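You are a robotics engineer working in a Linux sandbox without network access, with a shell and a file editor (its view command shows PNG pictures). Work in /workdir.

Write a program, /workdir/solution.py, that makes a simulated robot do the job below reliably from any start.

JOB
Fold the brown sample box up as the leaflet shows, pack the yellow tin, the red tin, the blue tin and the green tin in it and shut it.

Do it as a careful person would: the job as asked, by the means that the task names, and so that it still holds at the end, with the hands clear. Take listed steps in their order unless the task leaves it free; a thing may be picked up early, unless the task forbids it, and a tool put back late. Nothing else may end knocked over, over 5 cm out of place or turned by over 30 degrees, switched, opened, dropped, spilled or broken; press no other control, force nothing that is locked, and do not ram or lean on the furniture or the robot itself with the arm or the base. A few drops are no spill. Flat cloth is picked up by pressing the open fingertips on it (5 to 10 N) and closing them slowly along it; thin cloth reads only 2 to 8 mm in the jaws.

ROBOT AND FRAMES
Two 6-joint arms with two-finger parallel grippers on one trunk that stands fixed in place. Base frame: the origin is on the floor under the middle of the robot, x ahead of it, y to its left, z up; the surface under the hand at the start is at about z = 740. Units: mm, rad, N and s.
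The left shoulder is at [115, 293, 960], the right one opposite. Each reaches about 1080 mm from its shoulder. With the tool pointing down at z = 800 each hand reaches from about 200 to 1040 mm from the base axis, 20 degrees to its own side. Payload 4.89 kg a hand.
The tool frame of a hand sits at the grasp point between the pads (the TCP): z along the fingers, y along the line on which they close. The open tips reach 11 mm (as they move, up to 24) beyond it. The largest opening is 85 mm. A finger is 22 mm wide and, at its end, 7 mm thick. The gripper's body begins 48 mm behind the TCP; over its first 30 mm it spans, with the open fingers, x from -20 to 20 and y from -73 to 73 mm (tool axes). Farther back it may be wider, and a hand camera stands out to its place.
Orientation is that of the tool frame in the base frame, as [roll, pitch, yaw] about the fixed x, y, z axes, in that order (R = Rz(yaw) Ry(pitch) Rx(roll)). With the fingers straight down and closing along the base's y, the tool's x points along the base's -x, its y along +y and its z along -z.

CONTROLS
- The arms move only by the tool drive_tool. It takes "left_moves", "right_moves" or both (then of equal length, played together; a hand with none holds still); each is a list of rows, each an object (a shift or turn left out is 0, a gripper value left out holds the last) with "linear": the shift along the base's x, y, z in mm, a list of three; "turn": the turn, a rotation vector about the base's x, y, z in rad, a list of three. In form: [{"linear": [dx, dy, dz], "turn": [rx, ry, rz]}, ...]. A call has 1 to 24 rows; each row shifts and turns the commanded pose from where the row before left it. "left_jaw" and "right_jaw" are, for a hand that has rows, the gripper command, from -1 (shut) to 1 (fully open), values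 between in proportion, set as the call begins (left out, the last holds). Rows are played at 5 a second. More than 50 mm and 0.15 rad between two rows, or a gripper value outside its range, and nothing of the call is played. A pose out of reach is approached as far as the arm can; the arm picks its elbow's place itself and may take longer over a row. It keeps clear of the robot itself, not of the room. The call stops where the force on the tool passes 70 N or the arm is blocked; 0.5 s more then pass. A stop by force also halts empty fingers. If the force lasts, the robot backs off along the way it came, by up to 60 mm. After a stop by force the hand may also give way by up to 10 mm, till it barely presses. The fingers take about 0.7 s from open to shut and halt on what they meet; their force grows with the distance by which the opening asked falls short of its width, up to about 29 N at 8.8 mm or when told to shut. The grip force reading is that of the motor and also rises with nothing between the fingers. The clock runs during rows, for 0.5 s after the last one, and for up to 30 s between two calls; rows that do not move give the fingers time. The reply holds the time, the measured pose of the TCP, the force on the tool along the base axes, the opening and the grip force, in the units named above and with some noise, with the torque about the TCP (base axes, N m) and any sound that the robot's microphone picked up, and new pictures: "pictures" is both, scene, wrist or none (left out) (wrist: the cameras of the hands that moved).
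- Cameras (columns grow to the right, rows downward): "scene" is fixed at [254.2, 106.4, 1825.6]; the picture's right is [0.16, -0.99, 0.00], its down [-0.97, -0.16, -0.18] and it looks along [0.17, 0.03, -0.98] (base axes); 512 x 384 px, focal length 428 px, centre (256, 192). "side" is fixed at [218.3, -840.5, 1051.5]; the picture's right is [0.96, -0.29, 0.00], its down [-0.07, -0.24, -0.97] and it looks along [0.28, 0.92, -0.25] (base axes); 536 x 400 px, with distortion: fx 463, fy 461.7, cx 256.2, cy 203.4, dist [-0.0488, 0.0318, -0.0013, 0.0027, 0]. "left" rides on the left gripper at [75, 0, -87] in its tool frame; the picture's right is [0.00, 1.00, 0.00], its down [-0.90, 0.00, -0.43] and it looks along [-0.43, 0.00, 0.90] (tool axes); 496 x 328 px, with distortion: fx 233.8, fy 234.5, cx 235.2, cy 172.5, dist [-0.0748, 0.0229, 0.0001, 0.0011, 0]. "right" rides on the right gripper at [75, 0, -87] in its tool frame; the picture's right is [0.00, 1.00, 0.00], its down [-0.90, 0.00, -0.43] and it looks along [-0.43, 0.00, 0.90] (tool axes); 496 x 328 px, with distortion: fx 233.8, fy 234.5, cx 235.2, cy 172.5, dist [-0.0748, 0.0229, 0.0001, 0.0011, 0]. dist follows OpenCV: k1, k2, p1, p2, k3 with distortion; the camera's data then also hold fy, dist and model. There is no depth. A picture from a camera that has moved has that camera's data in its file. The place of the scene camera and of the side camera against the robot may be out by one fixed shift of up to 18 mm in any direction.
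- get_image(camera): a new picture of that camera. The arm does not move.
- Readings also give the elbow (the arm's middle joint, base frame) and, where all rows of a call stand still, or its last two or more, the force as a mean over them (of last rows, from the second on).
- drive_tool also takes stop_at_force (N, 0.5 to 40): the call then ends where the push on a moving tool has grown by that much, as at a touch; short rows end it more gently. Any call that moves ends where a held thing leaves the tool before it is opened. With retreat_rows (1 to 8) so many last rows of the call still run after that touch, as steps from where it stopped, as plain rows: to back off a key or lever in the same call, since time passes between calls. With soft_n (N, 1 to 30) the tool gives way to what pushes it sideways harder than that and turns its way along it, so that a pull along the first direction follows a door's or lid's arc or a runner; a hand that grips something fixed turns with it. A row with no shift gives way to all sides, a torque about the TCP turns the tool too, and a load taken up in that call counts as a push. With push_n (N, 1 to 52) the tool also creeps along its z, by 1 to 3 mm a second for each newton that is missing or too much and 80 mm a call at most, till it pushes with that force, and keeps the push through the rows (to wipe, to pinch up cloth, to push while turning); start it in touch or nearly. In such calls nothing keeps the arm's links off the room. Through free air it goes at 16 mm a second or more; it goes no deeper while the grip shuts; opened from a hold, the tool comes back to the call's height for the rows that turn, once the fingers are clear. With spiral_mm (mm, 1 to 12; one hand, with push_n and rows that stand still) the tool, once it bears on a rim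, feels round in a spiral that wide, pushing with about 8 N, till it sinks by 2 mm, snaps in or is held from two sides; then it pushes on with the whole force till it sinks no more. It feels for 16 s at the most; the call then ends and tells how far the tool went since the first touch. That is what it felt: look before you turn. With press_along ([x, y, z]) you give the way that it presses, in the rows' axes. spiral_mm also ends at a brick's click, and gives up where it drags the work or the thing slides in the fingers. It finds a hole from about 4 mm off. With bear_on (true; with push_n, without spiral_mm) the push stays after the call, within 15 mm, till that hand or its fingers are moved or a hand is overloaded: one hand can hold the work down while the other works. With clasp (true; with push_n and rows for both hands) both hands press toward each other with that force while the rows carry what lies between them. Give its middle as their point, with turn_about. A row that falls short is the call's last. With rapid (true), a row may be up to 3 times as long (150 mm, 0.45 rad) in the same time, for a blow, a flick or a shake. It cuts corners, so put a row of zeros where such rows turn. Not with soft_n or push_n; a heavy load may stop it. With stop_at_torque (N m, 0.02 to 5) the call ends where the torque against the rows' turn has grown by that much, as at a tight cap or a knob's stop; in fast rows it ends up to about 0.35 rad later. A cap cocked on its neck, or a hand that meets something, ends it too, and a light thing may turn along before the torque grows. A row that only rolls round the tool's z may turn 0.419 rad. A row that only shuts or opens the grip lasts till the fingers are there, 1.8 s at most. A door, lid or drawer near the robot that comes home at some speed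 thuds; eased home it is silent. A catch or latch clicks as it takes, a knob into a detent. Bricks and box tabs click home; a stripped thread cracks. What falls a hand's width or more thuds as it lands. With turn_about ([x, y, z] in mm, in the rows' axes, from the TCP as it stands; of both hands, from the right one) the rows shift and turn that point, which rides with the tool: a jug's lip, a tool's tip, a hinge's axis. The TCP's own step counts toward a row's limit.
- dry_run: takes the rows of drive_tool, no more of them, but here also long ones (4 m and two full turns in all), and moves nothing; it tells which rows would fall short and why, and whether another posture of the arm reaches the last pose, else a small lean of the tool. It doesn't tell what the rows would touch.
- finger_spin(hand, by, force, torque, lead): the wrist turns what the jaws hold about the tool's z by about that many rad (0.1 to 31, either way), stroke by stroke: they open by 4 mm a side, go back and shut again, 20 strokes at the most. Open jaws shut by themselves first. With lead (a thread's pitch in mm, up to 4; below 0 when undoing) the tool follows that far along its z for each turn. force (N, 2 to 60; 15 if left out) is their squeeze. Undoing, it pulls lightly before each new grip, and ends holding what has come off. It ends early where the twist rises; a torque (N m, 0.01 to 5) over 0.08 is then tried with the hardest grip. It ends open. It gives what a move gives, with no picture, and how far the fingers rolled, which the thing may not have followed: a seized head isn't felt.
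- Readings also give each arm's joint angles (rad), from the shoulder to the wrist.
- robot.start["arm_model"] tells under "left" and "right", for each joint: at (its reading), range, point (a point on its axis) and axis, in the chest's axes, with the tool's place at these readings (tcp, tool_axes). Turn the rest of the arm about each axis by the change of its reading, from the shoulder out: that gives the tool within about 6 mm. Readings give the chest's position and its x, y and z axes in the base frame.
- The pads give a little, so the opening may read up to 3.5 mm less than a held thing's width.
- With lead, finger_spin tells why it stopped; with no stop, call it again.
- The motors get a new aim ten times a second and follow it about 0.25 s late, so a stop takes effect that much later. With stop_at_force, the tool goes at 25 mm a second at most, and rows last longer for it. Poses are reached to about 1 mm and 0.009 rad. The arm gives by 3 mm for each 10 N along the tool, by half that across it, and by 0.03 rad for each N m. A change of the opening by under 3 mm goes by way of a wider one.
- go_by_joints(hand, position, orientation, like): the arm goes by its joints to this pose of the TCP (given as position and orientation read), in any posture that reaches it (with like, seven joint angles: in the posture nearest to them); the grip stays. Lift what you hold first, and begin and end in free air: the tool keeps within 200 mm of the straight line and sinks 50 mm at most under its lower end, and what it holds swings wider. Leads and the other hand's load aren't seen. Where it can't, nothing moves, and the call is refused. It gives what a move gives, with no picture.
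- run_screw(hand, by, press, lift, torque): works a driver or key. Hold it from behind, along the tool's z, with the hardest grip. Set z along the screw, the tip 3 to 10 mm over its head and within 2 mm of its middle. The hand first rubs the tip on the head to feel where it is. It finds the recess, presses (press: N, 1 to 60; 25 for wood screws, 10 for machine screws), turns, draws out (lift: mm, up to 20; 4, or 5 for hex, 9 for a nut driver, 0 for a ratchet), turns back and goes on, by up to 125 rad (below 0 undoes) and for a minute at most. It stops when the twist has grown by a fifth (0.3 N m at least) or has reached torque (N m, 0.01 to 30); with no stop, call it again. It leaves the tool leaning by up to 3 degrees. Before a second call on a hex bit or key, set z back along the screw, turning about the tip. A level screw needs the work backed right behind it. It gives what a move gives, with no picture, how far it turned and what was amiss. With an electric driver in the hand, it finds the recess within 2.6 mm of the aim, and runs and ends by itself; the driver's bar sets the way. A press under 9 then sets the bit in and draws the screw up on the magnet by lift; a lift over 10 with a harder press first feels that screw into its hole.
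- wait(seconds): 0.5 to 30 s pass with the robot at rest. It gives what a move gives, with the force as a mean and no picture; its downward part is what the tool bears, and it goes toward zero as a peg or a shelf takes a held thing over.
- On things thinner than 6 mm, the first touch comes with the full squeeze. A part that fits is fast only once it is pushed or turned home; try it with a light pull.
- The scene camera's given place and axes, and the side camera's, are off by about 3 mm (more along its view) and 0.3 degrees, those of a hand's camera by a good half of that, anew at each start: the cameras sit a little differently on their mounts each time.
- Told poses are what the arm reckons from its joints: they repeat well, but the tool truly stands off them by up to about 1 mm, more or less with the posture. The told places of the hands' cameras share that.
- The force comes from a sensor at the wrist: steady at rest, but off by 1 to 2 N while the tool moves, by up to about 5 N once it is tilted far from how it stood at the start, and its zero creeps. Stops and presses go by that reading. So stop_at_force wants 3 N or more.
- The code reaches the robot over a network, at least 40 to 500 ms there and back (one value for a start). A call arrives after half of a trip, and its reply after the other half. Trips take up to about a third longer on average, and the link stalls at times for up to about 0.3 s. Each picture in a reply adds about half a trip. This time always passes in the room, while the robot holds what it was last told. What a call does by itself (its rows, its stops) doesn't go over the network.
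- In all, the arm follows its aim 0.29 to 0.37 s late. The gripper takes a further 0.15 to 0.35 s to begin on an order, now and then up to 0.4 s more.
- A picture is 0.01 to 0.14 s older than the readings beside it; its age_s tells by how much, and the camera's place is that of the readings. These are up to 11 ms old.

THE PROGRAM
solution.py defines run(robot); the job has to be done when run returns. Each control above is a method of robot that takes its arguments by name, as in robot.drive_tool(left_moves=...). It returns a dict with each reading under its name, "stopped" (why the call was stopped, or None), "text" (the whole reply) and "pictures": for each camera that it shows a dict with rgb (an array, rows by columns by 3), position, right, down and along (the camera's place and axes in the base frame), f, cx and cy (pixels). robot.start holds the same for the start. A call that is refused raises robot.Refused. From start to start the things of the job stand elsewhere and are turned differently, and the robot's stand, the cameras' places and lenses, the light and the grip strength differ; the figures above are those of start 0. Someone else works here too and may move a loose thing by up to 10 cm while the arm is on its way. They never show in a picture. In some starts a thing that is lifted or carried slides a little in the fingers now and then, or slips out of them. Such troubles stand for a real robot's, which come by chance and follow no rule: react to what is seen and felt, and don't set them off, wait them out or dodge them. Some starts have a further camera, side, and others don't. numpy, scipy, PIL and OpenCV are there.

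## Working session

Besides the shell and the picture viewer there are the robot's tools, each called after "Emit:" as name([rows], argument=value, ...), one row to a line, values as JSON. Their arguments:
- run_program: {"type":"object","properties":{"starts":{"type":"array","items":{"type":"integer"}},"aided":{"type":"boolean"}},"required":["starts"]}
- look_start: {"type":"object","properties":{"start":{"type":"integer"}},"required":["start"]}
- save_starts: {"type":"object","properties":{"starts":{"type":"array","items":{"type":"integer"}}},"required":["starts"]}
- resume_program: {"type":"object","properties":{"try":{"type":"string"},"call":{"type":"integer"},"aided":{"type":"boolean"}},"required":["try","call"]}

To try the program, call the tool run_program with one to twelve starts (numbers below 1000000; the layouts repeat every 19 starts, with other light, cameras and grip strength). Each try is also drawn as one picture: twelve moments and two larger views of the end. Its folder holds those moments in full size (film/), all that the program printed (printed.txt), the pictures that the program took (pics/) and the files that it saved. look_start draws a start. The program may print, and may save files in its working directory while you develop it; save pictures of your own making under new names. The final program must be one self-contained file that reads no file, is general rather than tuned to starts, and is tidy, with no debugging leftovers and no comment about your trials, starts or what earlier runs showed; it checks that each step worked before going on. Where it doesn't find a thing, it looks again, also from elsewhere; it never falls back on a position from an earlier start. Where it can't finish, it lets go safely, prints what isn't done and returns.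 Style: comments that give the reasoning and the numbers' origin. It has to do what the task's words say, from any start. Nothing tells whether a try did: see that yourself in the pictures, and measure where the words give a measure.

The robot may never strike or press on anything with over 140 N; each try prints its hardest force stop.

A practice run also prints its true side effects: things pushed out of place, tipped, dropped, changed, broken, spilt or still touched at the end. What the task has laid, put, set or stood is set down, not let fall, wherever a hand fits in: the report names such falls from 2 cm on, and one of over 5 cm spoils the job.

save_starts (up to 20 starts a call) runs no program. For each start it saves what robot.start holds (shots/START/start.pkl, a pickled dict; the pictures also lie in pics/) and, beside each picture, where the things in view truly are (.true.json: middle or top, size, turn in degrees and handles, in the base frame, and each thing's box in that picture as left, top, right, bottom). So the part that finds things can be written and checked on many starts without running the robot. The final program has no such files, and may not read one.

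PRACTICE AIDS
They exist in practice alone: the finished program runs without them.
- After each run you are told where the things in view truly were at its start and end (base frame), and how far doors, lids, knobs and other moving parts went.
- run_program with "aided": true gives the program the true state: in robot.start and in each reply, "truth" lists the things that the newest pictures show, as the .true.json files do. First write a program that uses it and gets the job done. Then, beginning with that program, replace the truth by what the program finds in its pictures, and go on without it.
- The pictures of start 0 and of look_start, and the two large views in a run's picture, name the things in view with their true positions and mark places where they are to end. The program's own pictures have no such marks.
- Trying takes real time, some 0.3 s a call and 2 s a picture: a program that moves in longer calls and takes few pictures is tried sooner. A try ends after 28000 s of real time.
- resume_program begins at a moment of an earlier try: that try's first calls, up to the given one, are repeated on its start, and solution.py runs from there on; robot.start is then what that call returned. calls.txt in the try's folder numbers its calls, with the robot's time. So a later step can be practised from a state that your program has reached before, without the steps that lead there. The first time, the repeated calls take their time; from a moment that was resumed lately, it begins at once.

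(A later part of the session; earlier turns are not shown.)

```bash
cd /workdir; ls; cat runs/067_start236/log.txt | cut -c1-260 | head -120
```

```text
an.py
e1.py
e2.py
e3.py
e4.py
e5.py
ed.py
extra.py
extra_back.py
extra_carry.py
extra_lid.py
extra_lid2.py
extra_settle.py
extra_watch.py
final_run45.py
final_run51.py
final_run55.py
final_run60.py
geo.py
kin.py
lg
lgs
lib0.py
lib1.py
lst.py
mc.py
mk
mk.sh
mock.py
mont.py
mounts_of.py
p1.py
p2.py
p3.py
p4.py
pics
runs
shots
show.py
sol
sol_run41
sol_run43
sol_run45
sol_run55
sol_run60
solution.py
st.py
start0
tbright.py
tc.py
tcam.py
tcol.py
tcol2.py
tdark.py
tdark2.py
tk.py
tk2.py
tk3.py
tl.py
tl2.py
tl3.py
tl4.py
tl5.py
tl6.py
tlid.py
tlid2.py
treach.py
tset.py
tsettle.py
tt.py
tt2.py
tt3.py
tt4.py
tv.py
tv2.py
tv3.py
tv4.py
v
#1 t831 stand_by:832/shut_lid |r [ -48.2 -326.7  167.2] F[1 0 0] w29.9  
#2 t833 travel:568/view |l [  0.1  85.6 167.4] F[0 0 0] w50.4  
  L #3 left (482.3 -135.5 5.9) gap 2.1 n108 0.99   | T err [ 1.6 -1.6] 0 tilt 0; S+ 89 S- 89 FW 89 WT 88 IW 91 be+ 89 be- 89 Lid -1 w- 98 Fl 61
  tins #4 left yellow [ 30.1 -30.2] err [ 2.7 -0.5 13. ] red [-33.1 -28.3] err [ 2.7 -1.  13. ] blue [30.8 20.9] err [ 2.2 -0.5 13. ] green [-32.6  20. ] err [ 2.2  0.  13. ]
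#5 t837 travel:568/swing_lid |l [-0.1 64.8 59.8] F[-1  1  1] w60.5  
#6 t840 touch:580/press |l [-0.  64.8 51.6] F[-1  0  0] w60.5 touch 
#7 t843 press:587/swing_lid |l [ 1.2 67.5 48.5] F[1 2 8] w75.7  
#8 t848 travel:568/swing_lid |r [   0.3 -283.8  135.7] F[ 0  0 -5] w85.1 o[-2  3 21]  
#9 t849 swing_lid:1297/shut_lid |r [  -0.1 -264.    60.6] F[ 0  0 -4] w85.1 o[-2  3 21]  
#10 t854 swing_lid:1301/shut_lid |r [ -0.3 -95.2  94.3] F[ 0 -1 -5] w85.1 o[-1  3 20]  
#11 t857 swing_lid:1302/shut_lid |r [  0.7 -43.2  75.1] F[-1 -8 -2] w85.6 o[-2  4 20]  
#12 t858 lift_off:594/swing_lid |l [ 0.  65.1 54.2] F[0 0 0] w59.1 left-tool 
#13 t860 lift_off:594/swing_lid |l [ 0.9 65.9 68.7] F[ 0  0 -1] w59.1  
#14 t861 swing_lid:1305/shut_lid |l [  0.7 113.7  75.2] F[-1 -1  0] w59.1  
#15 t863 swing_lid:1307/shut_lid |r [  1.1 -34.5  64.4] F[ 0  0 -2] w85.1  
#16 t866 swing_lid:1308/shut_lid |l [-0.  59.5 70.8] F[1 3 0] w59.6  
#17 t868 swing_lid:1309/shut_lid |l [ 0.  64.1 59.4] F[ 0  2 -1] w59.6 |r [  1.1 -32.1  56.2] F[ 0 -3  2] w85.6  
#18 t870 swing_lid:1311/shut_lid |l [ -0.6 116.6  81.5] F[-1 -1  0] w59.1  
#19 t871 shut_lid:1326/_run_code |r [  1.3 -30.9  50.9] F[ 0 -1 -1] w85.1  
#20 t873 shut_lid:1328/_run_code |r [   1.2 -100.9  160.5] F[ 0  0 -2] w85.1  
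#21 t876 stand_by:832/shut_lid |l [ 13.1 248.9 214. ] F[ 0 -1  0] w59.1  
#22 t880 travel:568/shut_lid |r [  0.2 -70.1 130.5] F[ 0  0 -2] w85.1  
  L #23 right (483.9 -132.5 5.7) gap 3.9 n265 1.00   Lid=83~0 BW=88~0 | T err [ 0.9 -1.6] 0 tilt 0; S+ 89 S- 89 WT 88 be+ 89 be- 89 BW 87 Lid 84 w+ 98 w- 98 Fl 92
!! Trying to shut: the lid is not shut
#24 t882 rise:575/let_go |l [ 10.7 246.  213.8] F[ 0 -1 -1] w59.1  
#25 t884 stand_by:832/let_go |l [ 26.1 399.7 149.5] F[ 0 -1  0] w59.1  
#26 t885 rise:575/let_go |r [ -1.  -72.6 131. ] F[ 1 -1  0] w85.1  
#27 t888 stand_by:832/let_go |r [ -54.3 -396.6  150.5] F[0 0 1] w85.1  
#28 t892 travel:568/shut_lid |r [ -0.6 -99.9 150.4] F[ 0  0 -2] w85.1  
#29 t894 shut_lid:1321/_run_code |r [  0.5 -31.1  53.7] F[ 0 -1 -1] w85.1  
#30 t896 shut_lid:1326/_run_code |r [  1.2 -29.2  43.3] F[0 0 7] w85.1  
#31 t898 shut_lid:1328/_run_code |r [  0.4 -99.4 150. ] F[ 0  0 -1] w85.1  
#32 t900 stand_by:832/shut_lid |l [ 11.  249.8 149.4] F[ 0  0 -1] w59.1  
#33 t904 travel:568/shut_lid |r [  0.7 -70.1 130.3] F[ 0 -1 -1] w85.1  
  L #34 right (486.0 -136.6 5.9) gap 5.1 n116 0.66 BAD  Lid=-25~0 BW=89~0 | T err [-0.6  4.6] 0 tilt 0; S+ 89 S- 89 WT 88 be+ 89 be- 88 BW 57 Lid 55 w+ 98 w- 98 Fl 49
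#35 t907 look:801/shut_lid |r [  0.5 -70.  250.4] F[ 0  0 -2] w85.1  
#37 t908 look:803/shut_lid |r [  1.8 -70.  132.1] F[ 1 -1  3] w85.6  
  L #37 right (484.3 -136.8 5.9) gap 4.8 n190 0.59 BAD  Lid=1~0 BW=90~0 | T err [1.2 4.7] 0 tilt 0; FW 89 WT 88 IW 91 be- 88 BW 51 Lid 50 w+ 98 w- 98 Fl 49
!! Trying to shut: the box is not seen where it was
#38 t910 rise:575/let_go |l [ 11.4 250.  149.3] F[ 0  0 -1] w59.1  
#39 t912 stand_by:832/let_go |l [ 26.3 399.  149.3] F[ 0 -1 -1] w59.1  
#40 t913 rise:575/let_go |r [  0.4 -70.1 130.7] F[1 0 2] w85.1  
#41 t916 stand_by:832/let_go |r [ -55.2 -396.6  148.4] F[1 0 0] w85.1  
#42 t920 search:773/_run_code |l [ 28.3 411.  299.4] F[ 0  0 -1] w59.1 |r [ -54.  -384.8  299. ] F[ 0 -1  0] w85.1  
#46 t928 travel:568/shut_lid |r [  5.1 -80.2 154. ] F[-2  0  2] w85.1  
#47 t929 travel:568/shut_lid |r [   2.7 -100.   147.8] F[-2  0  2] w85.1  
#48 t932 shut_lid:1321/_run_code |r [ -0.7 -30.9  53.8] F[-2  0  2] w85.1  
#49 t934 shut_lid:1326/_run_code |r [ -0.3 -29.8  39.8] F[-2 -1  2] w85.1  
#50 t936 shut_lid:1328/_run_code |r [ -0.6 -99.6 150.1] F[-2  0  2] w85.1  
#51 t939 stand_by:832/shut_lid |l [ -12.9 -253.8  153.5] F[0 1 0] w59.1  left hand out of reach, approached as far as the arm can: row 13 (row 13: the arm would meet the other arm; short by 6.0 mm and 0.035 rad)
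!! Trying to shut: out of reach
#52 t940 rise:575/let_go |l [ -12.6 -253.9  153.5] F[0 0 0] w59.1  
#53 t942 stand_by:832/let_go |l [ -26.6 -399.9  150. ] F[0 0 0] w59.1  
#54 t944 rise:575/let_go |r [  -0.1 -100.1  149.7] F[-1  0  1] w85.1  
#55 t947 stand_by:832/let_go |r [ 56.1 396.2 149.5] F[-1  0  0] w85.1  
#56 t951 travel:568/shut_lid |r [   0.1 -100.6  150.3] F[-1  0  4] w85.6  
#57 t954 shut_lid:1321/_run_code |r [ -3.4 -31.2  71.2] F[-2  2 48] w86.5  
#58 t955 shut_lid:1326/_run_code |r [ -6.8 -29.1  73. ] F[-5  0  8] w86.0 STOP stopped in row 4 (right hand): the force on the tool passed its limit at 75 N (the readings are from after the stop); the commanded pose is now the measured one 
!! Trying to shut: stopped in row 4 (right hand): the force on the tool passed its limit at 75 N (the readings are from after the stop); the commanded pose is now the measured one
#59 t956 rise:575/let_go |l [ -26.8 -399.6  149.9] F[ 0  0 -1] w59.1  
#60 t958 stand_by:832/let_go |l [ -26.8 -399.7  149.9] F[ 0  0 -1] w59.1  
#61 t959 rise:575/let_go |r [ -6.3 -28.2  82.4] F[-2  1  6] w86.0  
#62 t963 stand_by:832/let_go |r [ 57.3 396.1 148.9] F[-1  0  1] w85.1  
AGAIN
#63 t964 rise:575/let_go |l [ -27.2 -399.3  150. ] F[ 0  0 -1] w59.1  
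#64 t966 stand_by:832/let_go |l [ -27.2 -399.3  150. ] F[ 0  0 -1] w59.1  
#65 t966 rise:575/let_go |r [ 57.5 395.6 148.6] F[-1  0  1] w85.1  
#66 t968 stand_by:832/let_go |r [ 54.9 396.3 149.7] F[-1  0  1] w85.1  
#67 t972 travel:568/shut_lid |r [  -0.2 -100.3  149.6] F[-1  0  3] w85.1  
#68 t974 shut_lid:1321/_run_code |r [ -0.7 -30.7  53.7] F[-2 -1  2] w85.1  
#69 t977 shut_lid:1326/_run_code |r [ -0.5 -29.6  39.9] F[-2 -1  3] w85.1  
#70 t978 shut_lid:1328/_run_code |r [ -0.4 -99.6 149.9] F[-1  0  2] w85.1  
#71 t980 stand_by:832/shut_lid |l [ -11.7 -254.7  149.8] F[ 0  0 -1] w59.1  left hand out of reach, approached as far as the arm can: row 5 (row 5: the arm would meet the other arm; short by 5.0 mm and 0.0 rad)
!! Trying to shut: out of reach
#72 t981 rise:575/let_go |l [ -11.8 -255.4  149.7] F[0 0 0] w59.1  
#73 t983 stand_by:832/let_go |l [ -27.3 -399.9  149.1] F[0 1 0] w59.1  
#74 t985 rise:575/let_go |r [ -0.4 -99.8 150. ] F[-1  0  1] w85.1  
#75 t988 stand_by:832/let_go |r [ 54.9 396.2 149.8] F[-1  0  1] w85.1  
#76 t992 travel:568/shut_lid |r [  -0.8 -100.1  150.3] F[-2  0  3] w85.1  
#77 t995 shut_lid:1321/_run_code |r [ -0.5 -30.8  53. ] F[-1 -1  3] w85.1  
#78 t997 shut_lid:1326/_run_code |r [  0.1 -30.2  39.2] F[-2  0  3] w85.1  
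#79 t999 shut_lid:1328/_run_code |r [   0.2 -100.1  148.9] F[-1  0  2] w85.1  
#80 t1001 stand_by:832/shut_lid |l [ -12.5 -254.8  149.4] F[0 0 0] w59.1  left hand out of reach, approached as far as the arm can: row 5 (row 5: the arm would meet the other arm; short by 5.0 mm and 0.0 rad)
!! Trying to shut: out of reach
#81 t1002 rise:575/let_go |l [ -12.5 -255.3  149.3] F[0 0 0] w59.1  
#82 t1004 stand_by:832/let_go |l [ -27.2 -399.4  150.1] F[ 0  0 -1] w59.1  
#83 t1005 rise:575/let_go |r [   0.1 -100.3  149.9] F[-1  0  1] w85.1  
#84 t1009 stand_by:832/let_go |r [ 55.2 396.3 150.6] F[-1  0  1] w85.1  
#85 t1013 travel:568/shut_lid |r [  -0.6 -100.5  150.7] F[-2  0  3] w85.1  
#86 t1015 shut_lid:1321/_run_code |r [ -0.7 -30.6  54.1] F[-2  0  3] w85.1  
#87 t1018 shut_lid:1326/_run_code |r [ -0.5 -29.6  39.4] F[-2  0  3] w85.1  
#88 t1019 shut_lid:1328/_run_code |r [ -0.1 -99.7 149.7] F[-2  0  2] w85.1  
#89 t1021 stand_by:832/shut_lid |l [ -11.8 -255.2  150. ] F[0 0 0] w59.1  left hand out of reach, approached as far as the arm can: row 5 (row 5: the arm would meet the other arm; short by 5.0 mm and 0.0 rad)
!! Trying to shut: out of reach
#90 t1022 rise:575/let_go |l [ -11.9 -255.2  150. ] F[0 0 0] w59.1  
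#91 t1024 stand_by:832/let_go |l [ -27.7 -398.9  149.5] F[ 0  1 -1] w59.1  
#92 t1026 rise:575/let_go |r [  -0.1 -100.   149.6] F[-1  0  1] w85.1  
#93 t1029 stand_by:832/let_go |r [ 54.6 397.  150.8] F[-1  0  1] w85.1  
#94 t1034 travel:568/shut_lid |r [  -0.5 -100.   150.6] F[-2  0  2] w85.1  
#95 t1036 shut_lid:1321/_run_code |r [ -1.2 -31.2  53.5] F[-2 -1  3] w85.1  
#96 t1038 shut_lid:1326/_run_code |r [ -0.3 -29.6  39.2] F[-1 -1  3] w85.1  
#97 t1040 shut_lid:1328/_run_code |r [ -0.6 -99.8 149.3] F[-2  0  2] w85.1  
#98 t1042 stand_by:832/shut_lid |l [ -11.9 -252.7  150. ] F[ 1  0 -1] w59.1  left hand out of reach, approached as far as the arm can: row 5 (row 5: the arm would meet the other arm; short by 3.0 mm and 0.0 rad)
!! Trying to shut: out of reach
#99 t1043 rise:575/let_go |l [ -12.1 -252.7  149.9] F[ 0  1 -1] w59.1  
#100 t1045 stand_by:832/let_go |l [ -27.1 -400.   149.4] F[ 0  1 -1] w59.1  
#101 t1046 rise:575/let_go |r [  -1.3 -100.4  149.2] F[-1  0  1] w85.1  
#102 t1050 stand_by:832/let_go |r [ 55.4 396.2 150.7] F[-1 -1  1] w85.1  
```

```bash
cd /workdir; cat sol/e_job.py; cat extra.py
```

```text
# ---------------------------------------------------------------- the job

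class Stage:
    """What a part of the job needs of the box's place, in the box frame.

    spots are (X, Y, free radius) on the mat; left and right are the (X, Y) over which those wrists work.
    leaning are the (hand, fingertips, tool axes) at which a tool leans farthest from its arm.
    """

    def __init__(self, angles, spots, left, right, leaning=()):
        self.angles, self.spots, self.work, self.leaning = angles, spots, {'left': left, 'right': right}, leaning

    def margin(self, job, places, angle):
        """By how many mm the tightest need is met, with the box's origin at each of the places."""
        def at(x, y, z=0):
            return places + rz(angle) @ [x, y, z]

        margins = [job.mat.room(at(x, y)) - radius for x, y, radius in self.spots]
        margins += [hand.reach(at(x, y)) for hand in job.hands for x, y in self.work[hand.name]]
        for name, tip, axes in self.leaning:  # 15 is kept in hand, as the box may come to rest 12 off its goal
            margins.append(getattr(job, name).stretch(at(*tip), rz(angle) @ axes[:, 2]) - 15)
        return np.min(margins, 0)

    def best_frame(self, job):
        """The box's present frame if that will do, else a near one with room to spare."""
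        here = job.box.origin
        if self.angles[0] - 2 <= job.box.angle <= self.angles[-1] + 2 and self.margin(job, here, job.box.angle) > 3:
            return job.box
        places = np.mgrid[330:680:5, -400:100:5, TABLE:TABLE + 1].reshape(3, -1).T
        scores = np.array([np.minimum(self.margin(job, places, a), 25) - 0.02 * np.linalg.norm(places - here, axis=1)
                           for a in self.angles])
        a, k = np.unravel_index(scores.argmax(), scores.shape)
        return Frame(*places[k, :2], self.angles[a])


FROM_AFAR = turn([0, 1, 0], 45) @ tool(90)  # the right hand's wrist leans out over the far side

# The fingers come down some 20 beyond each free edge, and lie low in front of the front wall to roll it.
FRONT_STAGE = Stage((-10, -5, 0, 5, 10),
                    [(s * x, y, r) for s in (1, -1) for x, y, r in
                     [(150, 0, 25), (132, 126, 10), (0, 195, 25), (40, 250, 10), (121, -223, 5), (66, -285, 5)]],
                    left=[(-150, -25), (87, 118), (-87, 118), (0, 195), (87, 0)], right=[(150, 25), (47, 0), (0, -225)],
                    leaning=[('left', (0, 108, 28), tool(0, -52)), ('right', (110, 40, 90), FROM_AFAR)])
# Turned a little to the left, the box keeps the right wrist out of line with its elbow when the tool lies level.
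BACK_STAGE = Stage((5, 10),
                   [(s * x, y, r) for s in (1, -1) for x, y, r in
                    [(86, 69, 20), (0, 110, 10), (140, -183, 25), (0, -305, 25), (40, -390, 5)]] + [(165, -183, 10)],
                   left=[(-140, -183), (-60, -183), (48, 65), (-48, 65), (0, 270)],
                   right=[(-87, -113), (140, -183), (0, -330), (0, 65)])

FRONT_WALL = 65.5  # Y of the middle of the finished front wall, which is 9.5 thick
SLOTS = [(32, -28), (-32, -28), (32, 22), (-32, 22)]  # for the tins: clear of where the wings and the flap come down
TIN_GRIP = 34, 44  # what the jaws read on a tin, which is 40 across


class Job(Arms):
    def __init__(self, robot):
        super().__init__(robot)
        self.hands = (self.left, self.right)
        self.folds, self.tipped = dict.fromkeys(PANELS, 0.0), False  # the card's state, as last seen
        self.mounts = {}  # how far each camera sits off its told place
        self.mat = None
        self.first = 1  # the sign of X of the side that is folded first
        self.packed = set()

    # ------------------------------------------------------------ looking

    def picture(self, camera):
        return Picture(self.robot.get_image(camera=camera)['pictures'][camera], camera, self.mounts.get(camera, (0, 0, 0)))

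    def survey(self):
        """Finds the blank, the cameras' true places and the free part of the mat."""
        pictures = self.search()
        # Seen from opposite sides, a camera's error moves the blank opposite ways, so both can be worked out.
        close = []
        for hand in self.hands:
            for yaw in (-90 * hand.side, 90 * hand.side):
                hand.travel(self.box.out([0, -56, 0]) * [1, 1, 0] + [0, -30 * sin(yaw), 190], tool(yaw), 190, 85, BASE)
                close.append(self.picture(hand.name))
            self.stand_by(hand, away=400)
        fits = [self.fit([picture]) for picture in close]
        self.box = fits[-1].frame
        if max(fit.frame.gap(self.box) for fit in fits) > 14:
            raise Trouble('the blank was moved while it was being measured')
        fit = Fit(close, self.box, {}, cameras=('left', 'right'))
        if not fit.good(self.box):
            raise Trouble('the blank is not seen clearly')
        self.box, self.mounts = fit.frame, fit.mounts
        scene = self.picture('scene')
        self.mounts['scene'] = scene.axes @ (self.box.origin - self.fit([scene]).frame.origin)
        pictures = [Picture(p.data, p.name, self.mounts[p.name]) for p in [scene] + pictures + close]
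        self.mat = Mat(pictures, self.box, card_shape({}))
        self.first = max((1, -1), key=self.ease_of_side)

    def ease_of_side(self, s):
        """The first side is folded where the blank lies: there must be mat beside it, within a hand's reach."""
        edge = self.box.out([s * 150, 0, 0])
        return min(self.mat.room(edge), max(hand.reach(edge) for hand in self.hands) / 2)

    def search(self):
        """Seeks the box all over the bench and at any turn, with the hands aside. Gives the pictures taken."""
        aside = zip(self.hands, (280, -520))
        self.drive({hand: hand.route(np.array([470, y, 300]), tool(), 300, BASE) for hand, y in aside}, rest=1)
        pictures = [self.picture(camera) for camera in ('scene', 'left', 'right')]
        shape = card_shape(self.folds, self.tipped)
        for picture in pictures:
            frame = search_box(picture, shape, Frame(480, -150, 0), np.array([260, 420]), np.arange(0, 360, 4))
            fit = Fit([picture], frame, self.folds, self.tipped)
            if fit.hits > 40 and fit.share > 0.55:
                self.box = fit.frame
                return pictures
        raise Trouble('the box is not to be seen')

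    def fit(self, pictures, creases=()):
        """The best fit of the box where it was, or up to 120 mm from there, and lying either way."""
        fits = []
        for tipped in [self.tipped] + [not self.tipped] * int(self.folds['back wall'] > 15 and not self.packed):
            found = search_box(pictures[0], card_shape(self.folds, tipped), self.box, 120, np.arange(-30, 31, 3))
            for frame in (self.box, found):
                folds = dict(self.folds)
                for name in creases:
                    folds[name] = search_fold(pictures, frame, folds, tipped, name)
                fits.append(Fit(pictures, frame, folds, tipped, creases))
        return max(fits, key=lambda fit: fit.hits * fit.share * (1.2 if fit is fits[0] else 1))

    def look(self, hand, *creases):
        """Finds the box and the named creases' angles with a hand's camera. Tells how far the box was off."""
        pictures = [self.picture(hand.name)]
        fit = self.fit(pictures, creases)
        if not fit.good(self.box):
            hand.shift(z=120, rest=2)
            pictures.insert(0, self.picture(hand.name))
            hand.shift(z=-120)
            fit = self.fit(pictures, creases)
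        if not fit.good(self.box):
            raise Lost('the box is not seen where it was')
        gap = fit.frame.gap(self.box)
        self.box, self.folds, self.tipped = fit.frame, fit.folds, fit.tipped
        return gap

    def view(self, hand, *creases):
        """Looks at the box from the hand's own end, where the other hand and the raised panels hide least."""
        toward = self.toward(hand)
        y, z = {1: (-110, 190), -1: (-270, 150)}[toward] if self.tipped else (85 * toward, max(130, self.over()))
        hand.travel(np.array([0, y, z]), tool(-90 * toward), self.over())
        return self.look(hand, *creases)

    # ------------------------------------------------------------ getting about

    def toward(self, hand):
        """1 if the box's front is toward the hand's arm, else -1."""
        return hand.side * (1 if abs(self.box.angle) < 90 else -1)

    def over(self):
        """A height at which the fingertips clear the card."""
        return max(80, max(corners[:, 2].max() for corners in card_shape(self.folds, self.tipped)) + 30)

    def stand_by(self, *hands, away=250):
        for hand in hands:
            hand.lift_off()
        height = max(150, self.over())
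        self.drive({hand: hand.route(np.array([470, self.box.y + hand.side * away, height]), tool(-90 * hand.side), height, BASE)
                    for hand in hands})

    def let_go(self):
        """Frees both hands from whatever they were doing and takes them out of the way."""
        for hand in self.hands:
            if not hand.pressing:
                hand.sync()
                if hand.jaw == 0 and hand.read('width') > TIN_GRIP[0]:  # a tin is set down first
                    hand.shift(z=8 - hand.tip()[2], step=4, stop_at_force=6)
                if hand.jaw < 8:
                    hand.open(min(hand.read('width') + 14, 85))
        for hand in sorted(self.hands, key=lambda hand: bool(hand.pressing)):  # the worker may lean over the holder
            hand.rise(self.over())
            self.stand_by(hand, away=400)

    def hold(self, holder, spot, axes, *creases):
        """Holds the card to the mat at a spot, while the other hand's camera tells where it lies."""
        worker = self.other(holder)
        if holder.pressing == spot and f'{holder.name}_still pressing with' in self.reply:
            return
        self.stand_by(*self.hands)
        for _ in range(3):
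            holder.travel(np.array([*spot, 70]), axes, self.over(), width=25)
            if self.view(worker, *creases) < 25:
                break
            self.stand_by(worker)
        holder.move([(np.array([*spot, 20]), axes)], step=25, rest=2)
        holder.press(spot, 30)  # on the mat (friction 0.35) this holds well against the 10 N of prying
        if self.look(worker, *creases) > 15:
            raise Trouble('the box was moved as the hand came down')

    def take_wall(self, hand, spot, axes, least, most):
        """Pinches a standing wall from above."""
        for _ in range(3):
            hand.travel(np.array([*spot, max(110, self.over())]), axes, self.over(), width=36)
            if self.look(hand) < 25:
                break
        hand.move([(np.array([*spot, z]), axes) for z in (62, 16)], step=25)
        hand.pinch(least, most, 'wall')

    def place_box(self, stage, spot, yaw, least, most):
        """Takes the box by a standing wall to a place that suits the stage."""
        for _ in range(3):
            goal = stage.best_frame(self)
            if goal.gap(self.box) < 12:
                return
            swing = wrap(goal.angle - self.box.angle)
            grip = np.array([*spot, 16])

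            def ease(choice):
                hand, yaw = choice
                start, end = self.box.out(grip), goal.out(grip)
                first = wrap(yaw + self.box.angle, hand.mid_yaw(start))
                return min(hand.reach(start), hand.reach(end), 3 * (170 - abs(first - hand.mid_yaw(start))),
                           3 * (170 - abs(first + swing - hand.mid_yaw(end))))

            hand, grip_yaw = max([(hand, y) for hand in self.hands for y in (yaw, yaw + 180)], key=ease)
            # A small turn is made with the card gliding on the mat. A big one needs more room than there is between
            # the leaflet and the robot's bench, so it is made above them, over the widest part of the mat.
            aloft = abs(swing) > 60
            self.stand_by(*self.hands, away=450 if aloft else 280 + abs(goal.y - self.box.y))
            self.take_wall(hand, spot, tool(grip_yaw), least, most)
            middle = np.array([0, -56, 0])
            start, end = (np.array([*frame.out(middle)[:2], self.box.angle + a]) for frame, a in ((self.box, 0), (goal, swing)))
            legs = [start] + [np.array([*self.mat.widest, a]) for a in (start[2], end[2]) if aloft] + [end]
            frames = [Frame(*step).shifted(*-middle[:2]) for a, b in zip(legs, legs[1:])
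                      for step in np.linspace(a, b, 2 + int(abs(b[2] - a[2]) / 6))]
            lift = 190 if aloft else 3
            path = [hand.poses([(grip + lift * UP, tool(grip_yaw))], frame=frame)[0] for frame in frames]
            try:
                self.drive({hand: path}, step=20)
                self.box = goal
            finally:
                hand.shift(z=-lift, step=12, rest=2)
            hand.open(36)
            hand.shift(z=self.over() + 20, step=30, rest=1)
            self.look(hand)
        raise Trouble('the box does not get to a place with room to fold it')

    # ------------------------------------------------------------ folding

    def fold_side(self, s):
        """Leaflet step 2. Card springs back by some 55 degrees, less the longer it is held."""
        side = 'side', s
        worker = max(self.hands, key=lambda hand: hand.reach(self.box.out([s * 150, 0, 0])))
        holder = self.other(worker)
        toward = self.toward(holder)
        self.hold(holder, (-20 * s, 42 * toward), tool(-90 * toward, 45 * toward), side)
        yaw = 90 - 90 * s  # the camera toward the box's middle, away from the shoulders, if the last joint allows
        if abs(wrap(worker.possible_yaw(yaw, [s * 120, 0, 0]) - yaw)) > 1:
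            yaw += 180
        flap = Flap(worker, (s * 86.5, 25 * toward), (s, 0), 48, tool(yaw))
        worker.travel(*flap.point(56, 40), self.over(), width=30)
        if self.folds[side] < 24:
            flap.pry(self.folds[side], 62)
        self.folds[side] = 84
        flap.fold(148, 33, 10, -30 * toward)  # any farther and the ears, lying on the flat walls, would be bent back
        self.folds.update({('front ear', s): -3, ('back ear', s): -3})
        self.view(worker, side)
        if self.folds[side] < 80:  # on a side that leans out, the ear stands in the inner wall's way
            raise Trouble('the side does not stand upright')

    def fold_ear(self, hand, end, s):
        """Pinches an ear near its tip and rolls it round its upright crease, far enough past square to stay there."""
        ear = ('front ear' if end > 0 else 'back ear'), s
        radius = 52 if end > 0 else 47  # 8 short of the ear's tip
        start = self.folds[ear] if self.folds[ear] > 20 else 0

        def point(angle, z=16, out=0):
            return (np.array([s * (87.5 + out - radius * sin(angle)), end * (66 + radius * cos(angle)), z]),
                    tool(s * end * (angle - 90)))
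< truncated lines 276-467 >
        if self.folds['flap'] < 24:
            flap.pry(self.folds['flap'], 62)
        self.folds['flap'] = 60
        flap.fold(114, 29, 0.5, 0)
        self.view(self.right, 'flap')
        if self.folds['flap'] < 45:
            raise Trouble('the flap does not stay in')

    def right_tray(self):
        """Sets the tray down on its floor again, with the hand that tipped it: the left one would have to lean too far."""
        hand = self.right
        self.stand_by(*self.hands, away=330)
        self.view(self.left, 'back wall')
        if self.tipped:
            angle = self.folds['back wall']
            self.stand_by(self.left, away=330)
            hand.travel(*self.wall_point(angle, 75), self.over() + 20, width=36)
            hand.move([self.wall_point(angle, 5)], step=25)
            hand.jaw = hand.width = 0.0
            hand.move([self.wall_point(a) for a in np.linspace(angle, 0, 7)], rest=2)
            hand.check_grip(7, 12, 'front wall')
            self.tipped = False
            hand.open(30)
            self.stand_by(hand, away=330)
            self.view(self.left)
        if self.tipped:
            raise Trouble('the tray does not stay on its floor')

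    # ------------------------------------------------------------ packing

    def tins_in(self, picture, middle, half):
        """The places of the tins that the picture shows near middle. Chance patterns in wood or cloth stay under 0.7."""
        found = {colour: find_tin(picture, colour, middle, half) for colour in TIN_HUES}
        return {colour: place for colour, (score, place) in found.items() if score > 0.7}

    def seek_tin(self, colour):
        """Where a tin is. Each place of the left hand gives its camera a new view and frees more of the scene camera's."""
        for y in (None, 400, 200, 0):
            if y is not None:
                self.left.travel(np.array([450, y, 260]), tool(-90), 260, frame=BASE)
            for camera in ('scene',) if y is None else ('left', 'scene'):
                tins = self.tins_in(self.picture(camera), np.array([480, -50]), np.array([320, 520]))
                if colour in tins:
                    return tins[colour]
        raise Trouble(f'the {colour} tin is not to be seen')

    def tin_grip(self, place, others):
        """The tool's axes and lean for a tin: clear of other tins and the tray's walls, and leaning out near the arm's foot."""
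        out = place[:2] - self.left.foot
        lean = np.degrees(np.arcsin(np.clip((350 - np.linalg.norm(out)) / 260, 0, 0.4)))  # the wrist is 260 from the tips

        def room(yaw):
            """Up to the 16 that a finger needs round its middle."""
            fingers = [place + side * rz(yaw)[:, 1] for side in (-34, 34)]
            return min([np.linalg.norm(finger - other) - 20 for finger in fingers for other in others]
                       + [abs(max(np.abs(self.box.into(finger)[:2]) - [86, 65])) - 3 for finger in fingers] + [16])

        yaw = max(heading(out) + np.array([0, -15, 15, -30, 30, -45, 45, -60, 60, -75, 75, -90]), key=room)
        return rz(yaw - self.box.angle + 90) @ tool(-90, -lean), lean

    def tin_miss(self, colour, spot, top=TIN_TOP):
        """The way from a tin to the spot where it should be; infinite if the left hand's camera does not see it there.

        With so little to choose from, a weaker match will do than in a search.
        """
        score, place = find_tin(self.picture('left'), colour, self.box.out([*spot, 0]), 50, top)
        return spot - self.box.into(place)[:2] if score > 0.6 else np.full(2, np.inf)

    def take_tin(self, colour):
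        """Grips a tin, looking again at each stage of the way. Gives the fingertips' height and the tool's lean."""
        hand = self.left
        place, others = self.seek_tin(colour), []
        for _ in range(5):
            hand.travel(self.box.into(place) + 100 * UP, self.tin_grip(place, others)[0], self.over(), width=56)
            tins = self.tins_in(self.picture('left'), place, 150)
            place, expected, others = tins.pop(colour, place), place, list(tins.values())
            if np.linalg.norm(place - expected) > 25:
                continue
            # Just over the tin, the hand shades its lid from the lamp's glare.
            at, (axes, lean) = self.box.into(place), self.tin_grip(place, others)
            hand.move([(at + z * UP, axes) for z in (66, 34)], step=25, rest=2)
            miss = self.tin_miss(colour, at[:2])
            if np.linalg.norm(miss) < 6:  # the jaws have 8 to spare on each side
                break
            place = self.box.out(at - [*miss, 0]) if np.isfinite(miss).all() else self.seek_tin(colour)
        else:
            raise Trouble(f'the {colour} tin does not stay in one place')
        low = 11 + 11 * sin(lean)  # the tips' lower corner stays 4 over the tray when the jaws have shut
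        if hand.move([(at + low * UP, axes)], step=5, stop_at_force=8) and hand.tip()[2] > low + 5:
            raise Trouble(f'the fingers came down on something beside the {colour} tin')
        hand.pinch(*TIN_GRIP, f'{colour} tin')
        return low, lean

    def set_tin_down(self, colour, slot, low):
        """A tin that has slid in the fingers comes down off its place, or on a neighbour, which is 20 high."""
        hand = self.left
        for _ in range(3):
            hand.touch(42, "box's floor", step=2)
            hand.check_grip(*TIN_GRIP, f'{colour} tin')
            perched = hand.tip()[2] > low + 12
            miss = np.nan_to_num(self.tin_miss(colour, slot, TIN_TOP + 20 * perched), posinf=0)
            if np.linalg.norm(miss) < 4 and not perched:
                return
            hand.shift(z=6)
            hand.shift(*miss, step=5, rest=2)
        raise Trouble(f'the {colour} tin does not come down in its place')

    def pack_tin(self, colour, slot):
        hand = self.left
        low, lean = self.take_tin(colour)
        axes, height = tool(-90, -lean), low + 58  # the tin's bottom clears the walls by 10
        hand.travel(np.array([slot[0], 60, height]), axes, height)
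        hand.check_grip(*TIN_GRIP, f'{colour} tin')
        self.look(hand)
        hand.move([(np.array([*slot, z]), axes) for z in (height, low + 28)], step=20, rest=2)
        self.set_tin_down(colour, slot, low)
        hand.open(50)
        hand.shift(z=25, rest=2)
        if np.linalg.norm(self.tin_miss(colour, slot)) > 12:
            raise Trouble(f'the {colour} tin does not stand in its place in the box')
        self.packed.add(colour)

    def settle_tins(self):
        """Tins that have slid forward would stand under the flap, which comes down at Y = 57. They are packed anew."""
        self.view(self.left)
        tins = self.tins_in(self.picture('left'), self.box.origin, 100)
        if any(self.box.into(place)[1] + 20 > 54 for place in tins.values()):
            self.packed.clear()
        for colour, slot in zip(TIN_HUES, SLOTS):  # the back ones come first, and so make room
            if colour not in self.packed:
                self.pack_tin(colour, slot)
                self.view(self.left)

    # ------------------------------------------------------------ shutting

    def upper_finger(self, place, pitch=35):
        """The pose that puts the upper fingertip of the open right hand at a place."""
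        return self.right.poses([(place, tool(0, pitch - 90))], (0, 42.5))[0]

    def lid_at(self, slope):
        """The upper fingertip stays 80 from the lid's crease, or it would drag the box along.

        Once the lower one, 85 away, meets the upright back wall, the hand tilts so that it stays there.
        """
        tip = rx(slope) @ [0, 80, CARD / 2]
        return self.upper_finger(BACK_CREASE + 48 * UP + tip, max(35, np.degrees(np.arcsin((tip[1] + 1.8) / 85))))

    def swing_lid(self):
        """The right hand's open jaws take back wall and lid round together; the left holds the box, then tucks the flap in."""
        front, back = self.left, self.right
        leaning = tool(-90, 45)

        def tuck(y, z):
            """The fingertips' upper corner. It stays over 10 above the flap's edge, which would catch on it."""
            return front.poses([(np.array([0, y, z]), leaning)], (-11, 0))[0]

        # The fingers' flat ends, 22 wide, bear on the front wall's outer edge. Leaning by 30 degrees they keep the
        # gripper clear of the flap, and friction (0.5) still keeps them from wedging the box away.
        front.travel(np.array([0, FRONT_WALL, 60]), tool(-90, 30), 110, width=60)
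        front.press('front wall', 22)
        back.travel(np.array([0, -284, 135]), tool(0, -55), self.over(), width=85)
        self.drive({back: [self.upper_finger(np.array([0, -240, 95]))]})
        if front.force()[2] < 12:  # unheld, the box would be shoved along by its lid
            raise Trouble('the left hand has slipped off the front wall')
        sweep = (30, 165), (37, 160), (45, 155), (55, 148), (65, 142), (75, 136), (85, 130), (90, 128)
        self.drive({back: [self.upper_finger(BACK_CREASE + rx(-a) @ [0, -r, -CARD / 2]) for a, r in sweep]}, step=12, rest=2)
        self.drive({back: [self.lid_at(slope) for slope in range(84, 41, -6)]}, step=10, rest=2)
        self.folds.update({'back wall': 50, 'lid': 45})  # where they spring to if the flap does not go in
        front.lift_off()
        front.move([(np.array([0, 115, 75]), leaning)])
        # Under a slope of 20 the flap's edge would no longer swing in over the front wall.
        self.drive({back: [self.lid_at(slope) for slope in (36, 30, 25)]}, rest=2)
        self.drive({front: [tuck(100, 100), tuck(72, 92), tuck(60, 84), tuck(52, 79)]}, step=8, rest=2)
        self.drive({back: [self.lid_at(slope) for slope in (22, 20, 18, 16, 13)],
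                    front: [tuck(52, 76), tuck(53, 74), tuck(54, 72), tuck(55, 70), tuck(57, 68)]}, rest=2)
        self.drive({front: [tuck(110, 90)]})

    def lid_gape(self):
        return 180 - self.folds['back wall'] - self.folds['lid']

    def shut_lid(self):
        """Leaflet step 10. A lid that gapes by under 20 degrees has its flap in already, and needs only the last push."""
        hand = self.right
        if self.lid_gape() < 20:
            hand.travel(np.array([0, -100, 150]), tool(0, -20), 150, width=85)
            self.drive({hand: [self.lid_at(slope) for slope in (22, 18, 13)]}, step=25)
        else:
            self.stand_by(hand, away=330)
            self.settle_tins()
            self.swing_lid()
        self.drive({hand: [self.lid_at(slope) for slope in (9, 6, 3, 1, 0.3)]}, rest=3)
        closing = hand.force()[2]
        hand.shift(y=-70, z=110, rest=2)
        blocked = closing - hand.force()[2] > 9  # a free lid goes home with 3 N
        self.stand_by(self.left)
        # Seen from behind, a gaping lid shows against the mat beyond the box. Only its last 6 degrees are
        # hidden by the front wall's outline.
        self.folds.update({'back wall': 90, 'lid': 90, 'flap': 88})
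        hand.travel(np.array([0, -70, 130]), tool(90, -20), 150)
        self.look(hand, 'lid', 'back wall')
        if self.lid_gape() >= 20:
            self.folds['flap'] = 55  # it has sprung out again
        if blocked or self.lid_gape() > 8:
            raise Trouble('the lid is not shut')

    # ------------------------------------------------------------ the whole

    def steps(self):
        yield 'find the blank', self.survey
        yield 'fold the first side up', lambda: self.fold_side(self.first)
        yield 'make room for the front', lambda: self.place_box(FRONT_STAGE, (88 * self.first, -30), 90, 1, 7)
        yield 'fold the second side up', lambda: self.fold_side(-self.first)
        yield 'fold the near front ear in', lambda: self.fold_front_ear(-1)
        yield 'fold the far front ear in', lambda: self.fold_front_ear(1)
        yield 'fold the front wall up', self.raise_front_wall
        yield 'crease the wall top', self.crease_wall_top
        yield 'roll the inner wall over', self.roll_inner_wall
        yield 'make room for the back', lambda: self.place_box(BACK_STAGE, (0, FRONT_WALL), 0, 7, 12)
        yield 'fold the far back ear in', lambda: self.fold_back_ear(1)
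        yield 'fold the near back ear in', lambda: self.fold_back_ear(-1)
        yield 'fold the back wall up', self.fold_back_wall
        yield 'fold the near wing in', lambda: self.fold_wing(-1)
        yield 'fold the far wing in', lambda: self.fold_wing(1)
        yield 'fold the flap in', self.fold_flap
        yield 'set the tray down', self.right_tray
        for colour, slot in zip(TIN_HUES, SLOTS):
            yield f'pack the {colour} tin', lambda: self.pack_tin(colour, slot)
        yield 'shut the lid', self.shut_lid
        yield 'take the hands clear', lambda: self.stand_by(*self.hands, away=300)

    def attempt(self, name, step):
        """Every step begins by looking, so after a trouble it can simply be begun again."""
        for _ in range(4):
            try:
                step()
                return True
            except (Trouble, self.robot.Refused) as trouble:
                print(f'Trying to {name}: {trouble}')
                try:
                    self.let_go()
                    if isinstance(trouble, Lost):
                        self.search()
                except (Trouble, self.robot.Refused) as trouble:
                    print(f'Letting go: {trouble}')
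        return False


def run(robot):
    job = Job(robot)
    steps = job.steps()
    for name, step in steps:
        if not job.attempt(name, step):
            print('Not done: ' + '; '.join([name] + [later for later, _ in steps][:-1]) + '.')
            return
    print('The box is folded, packed and shut.')
_drive=Arms.drive; skipped=[]
def drive(self,paths,*a,**k):
    if inspect.stack(0)[1].function=='shut_lid' and k.get('rest')==3 and not skipped:
        skipped.append(1); return _drive(self,{h:p[:1] for h,p in paths.items()},*a,**k)
    return _drive(self,paths,*a,**k)
Arms.drive=drive
def run(robot):
    sp=Spy(robot); job=Job(sp); sp.job=job
    is235=abs(robot.start['time']-785.8)<10
    job.box=Frame(470,-159,5) if is235 else Frame(484,-135,6)
    job.mounts={'left': [0.55, -2.83, -0.86], 'right': [1.03, -1.45, 4.42]} if is235 else {'left': [1.95, -0.19, -0.69], 'right': [0.06, -1.19, 4.58]}
    job.folds.update({'front wall':90,'wall top':88,'inner wall':92,'back wall':33,'flap':60})
    for s in(1,-1): job.folds.update({('side',s):90,('front ear',s):90,('back ear',s):86,('wing',s):97})
    job.packed=set(TIN_HUES); job.left.jaw=job.left.width=50; job.right.jaw=job.right.width=30
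    try: job.attempt('shut',job.shut_lid); log('AGAIN'); job.let_go(); job.attempt('shut',job.shut_lid)
    except Exception: print(traceback.format_exc()[-300:])
    builtins.print(''.join(l[:160].rstrip()+'\n' for l in open('log.txt').readlines()[17:] if not any(w in l for w in('stand_by:','close','tins #','let_go'))))
```

```bash
cd /workdir; ls runs/067_start236 runs/067_start236/film runs/067_start236/pics | head -80; grep -n "def shut_lid" -A48 sol_run60/e_job.py; cat runs/055_start230/printed.txt; cat runs/060_start236/printed.txt
```

```text
runs/067_start236:
calls.txt
film
film.png
log.txt
look003.pkl
look023.pkl
look034.pkl
look037.pkl
pics
printed.txt
solution.py

runs/067_start236/film:
00_829s.png
01_873s.png
02_873s.png
03_921s.png
04_921s.png
05_921s.png
06_921s.png
07_972s.png
08_972s.png
09_1024s.png
10_1024s.png
11_1050s.png

runs/067_start236/pics:
417_left.json
417_left.png
420_left.json
420_left.png
421_left.json
421_left.png
441_right.json
441_right.png
452_right.json
452_right.png
454_right.json
454_right.png
462_scene.json
462_scene.png
463_left.json
463_left.png
464_right.json
464_right.png
603:    def shut_lid(self):
604-        """Leaflet step 10. The right hand's open jaws take back wall and lid round together; the left tucks the flap in."""
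605-        front, back = self.left, self.right
606-        self.stand_by(back, away=330)
607-        self.settle_tins()
608-        leaning = tool(-90, 45)
609-        # The fingertips' lower corner, 7.8 from their middle, bears on the outer wall; the inner one would give under it.
610-        front.travel(np.array([0, FRONT_WALL + 3 - 7.8, 68]), leaning, 110, width=60)
611-        front.press('front wall', 22)
612-
613-        def upper(place, pitch=35):
614-            return back.poses([(place, tool(0, pitch - 90))], (0, 42.5))[0]
615-
616-        def lid_at(slope):
617-            """The upper fingertip stays 80 from the lid's crease, or it would drag the box along.
618-
619-            Once the lower one, 85 away, meets the upright back wall, the hand tilts so that it stays there.
620-            """
621-            tip = rx(slope) @ [0, 80, CARD / 2]
622-            return upper(BACK_CREASE + 48 * UP + tip, max(35, np.degrees(np.arcsin((tip[1] + 1.8) / 85))))
623-
624-        def tuck(y, z):
625-            """The fingertips' upper corner. It stays over 10 above the flap's edge, which would catch on it."""
626-            return front.poses([(np.array([0, y, z]), leaning)], (-11, 0))[0]
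627-
628-        back.travel(np.array([0, -284, 135]), tool(0, -55), self.over(), width=85)
629-        self.drive({back: [upper(np.array([0, -240, 95]))]})
630-        if front.force()[2] < 12:  # unheld, the box would be shoved along by its lid
631-            raise Trouble('the left hand has slipped off the front wall')
632-        back.tare()
633-        sweep = (30, 165), (37, 160), (45, 155), (55, 148), (65, 142), (75, 136), (85, 130), (90, 128)
634-        self.drive({back: [upper(BACK_CREASE + rx(-a) @ [0, -r, -CARD / 2]) for a, r in sweep]}, step=12, rest=2)
635-        self.drive({back: [lid_at(slope) for slope in range(84, 41, -6)]}, step=10, rest=2)
636-        self.folds.update({'back wall': 90, 'lid': 90, 'flap': 88})
637-        front.lift_off()
638-        front.move([(np.array([0, 115, 75]), leaning)])
639-        # Under a slope of 20 the flap's edge would no longer swing in over the front wall.
640-        self.drive({back: [lid_at(slope) for slope in (36, 30, 25)]}, rest=2)
641-        self.drive({front: [tuck(100, 100), tuck(72, 92), tuck(60, 84), tuck(52, 79)]}, step=8, rest=2)
642-        self.drive({back: [lid_at(slope) for slope in (22, 20, 18, 16, 13)],
643-                    front: [tuck(52, 76), tuck(53, 74), tuck(54, 72), tuck(55, 70), tuck(57, 68)]}, rest=2)
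644-        self.drive({front: [tuck(110, 90)]})
645-        self.drive({back: [lid_at(slope) for slope in (9, 6, 3, 1, 0.3)]}, rest=3)
646-        blocked = back.force()[2] > 10  # a free lid goes home with 3 N
647-        back.shift(y=-70, z=110)
648-        self.stand_by(front)
649-        # Seen from behind, a gaping lid shows against the mat beyond the box. Only its last 5 degrees are
650-        # hidden by the front wall's outline, so a shut lid reads between 175 and 180.
651-        back.travel(np.array([0, -70, 130]), tool(90, -20), 150)
Trying to shut the lid: the lid is not shut
The box is folded, packed and shut.
Trying to shut the lid: the lid is not shut
Trying to shut the lid: the lid is not shut
Trying to shut the lid: the left hand does not feel the card
The box is folded, packed and shut.
```

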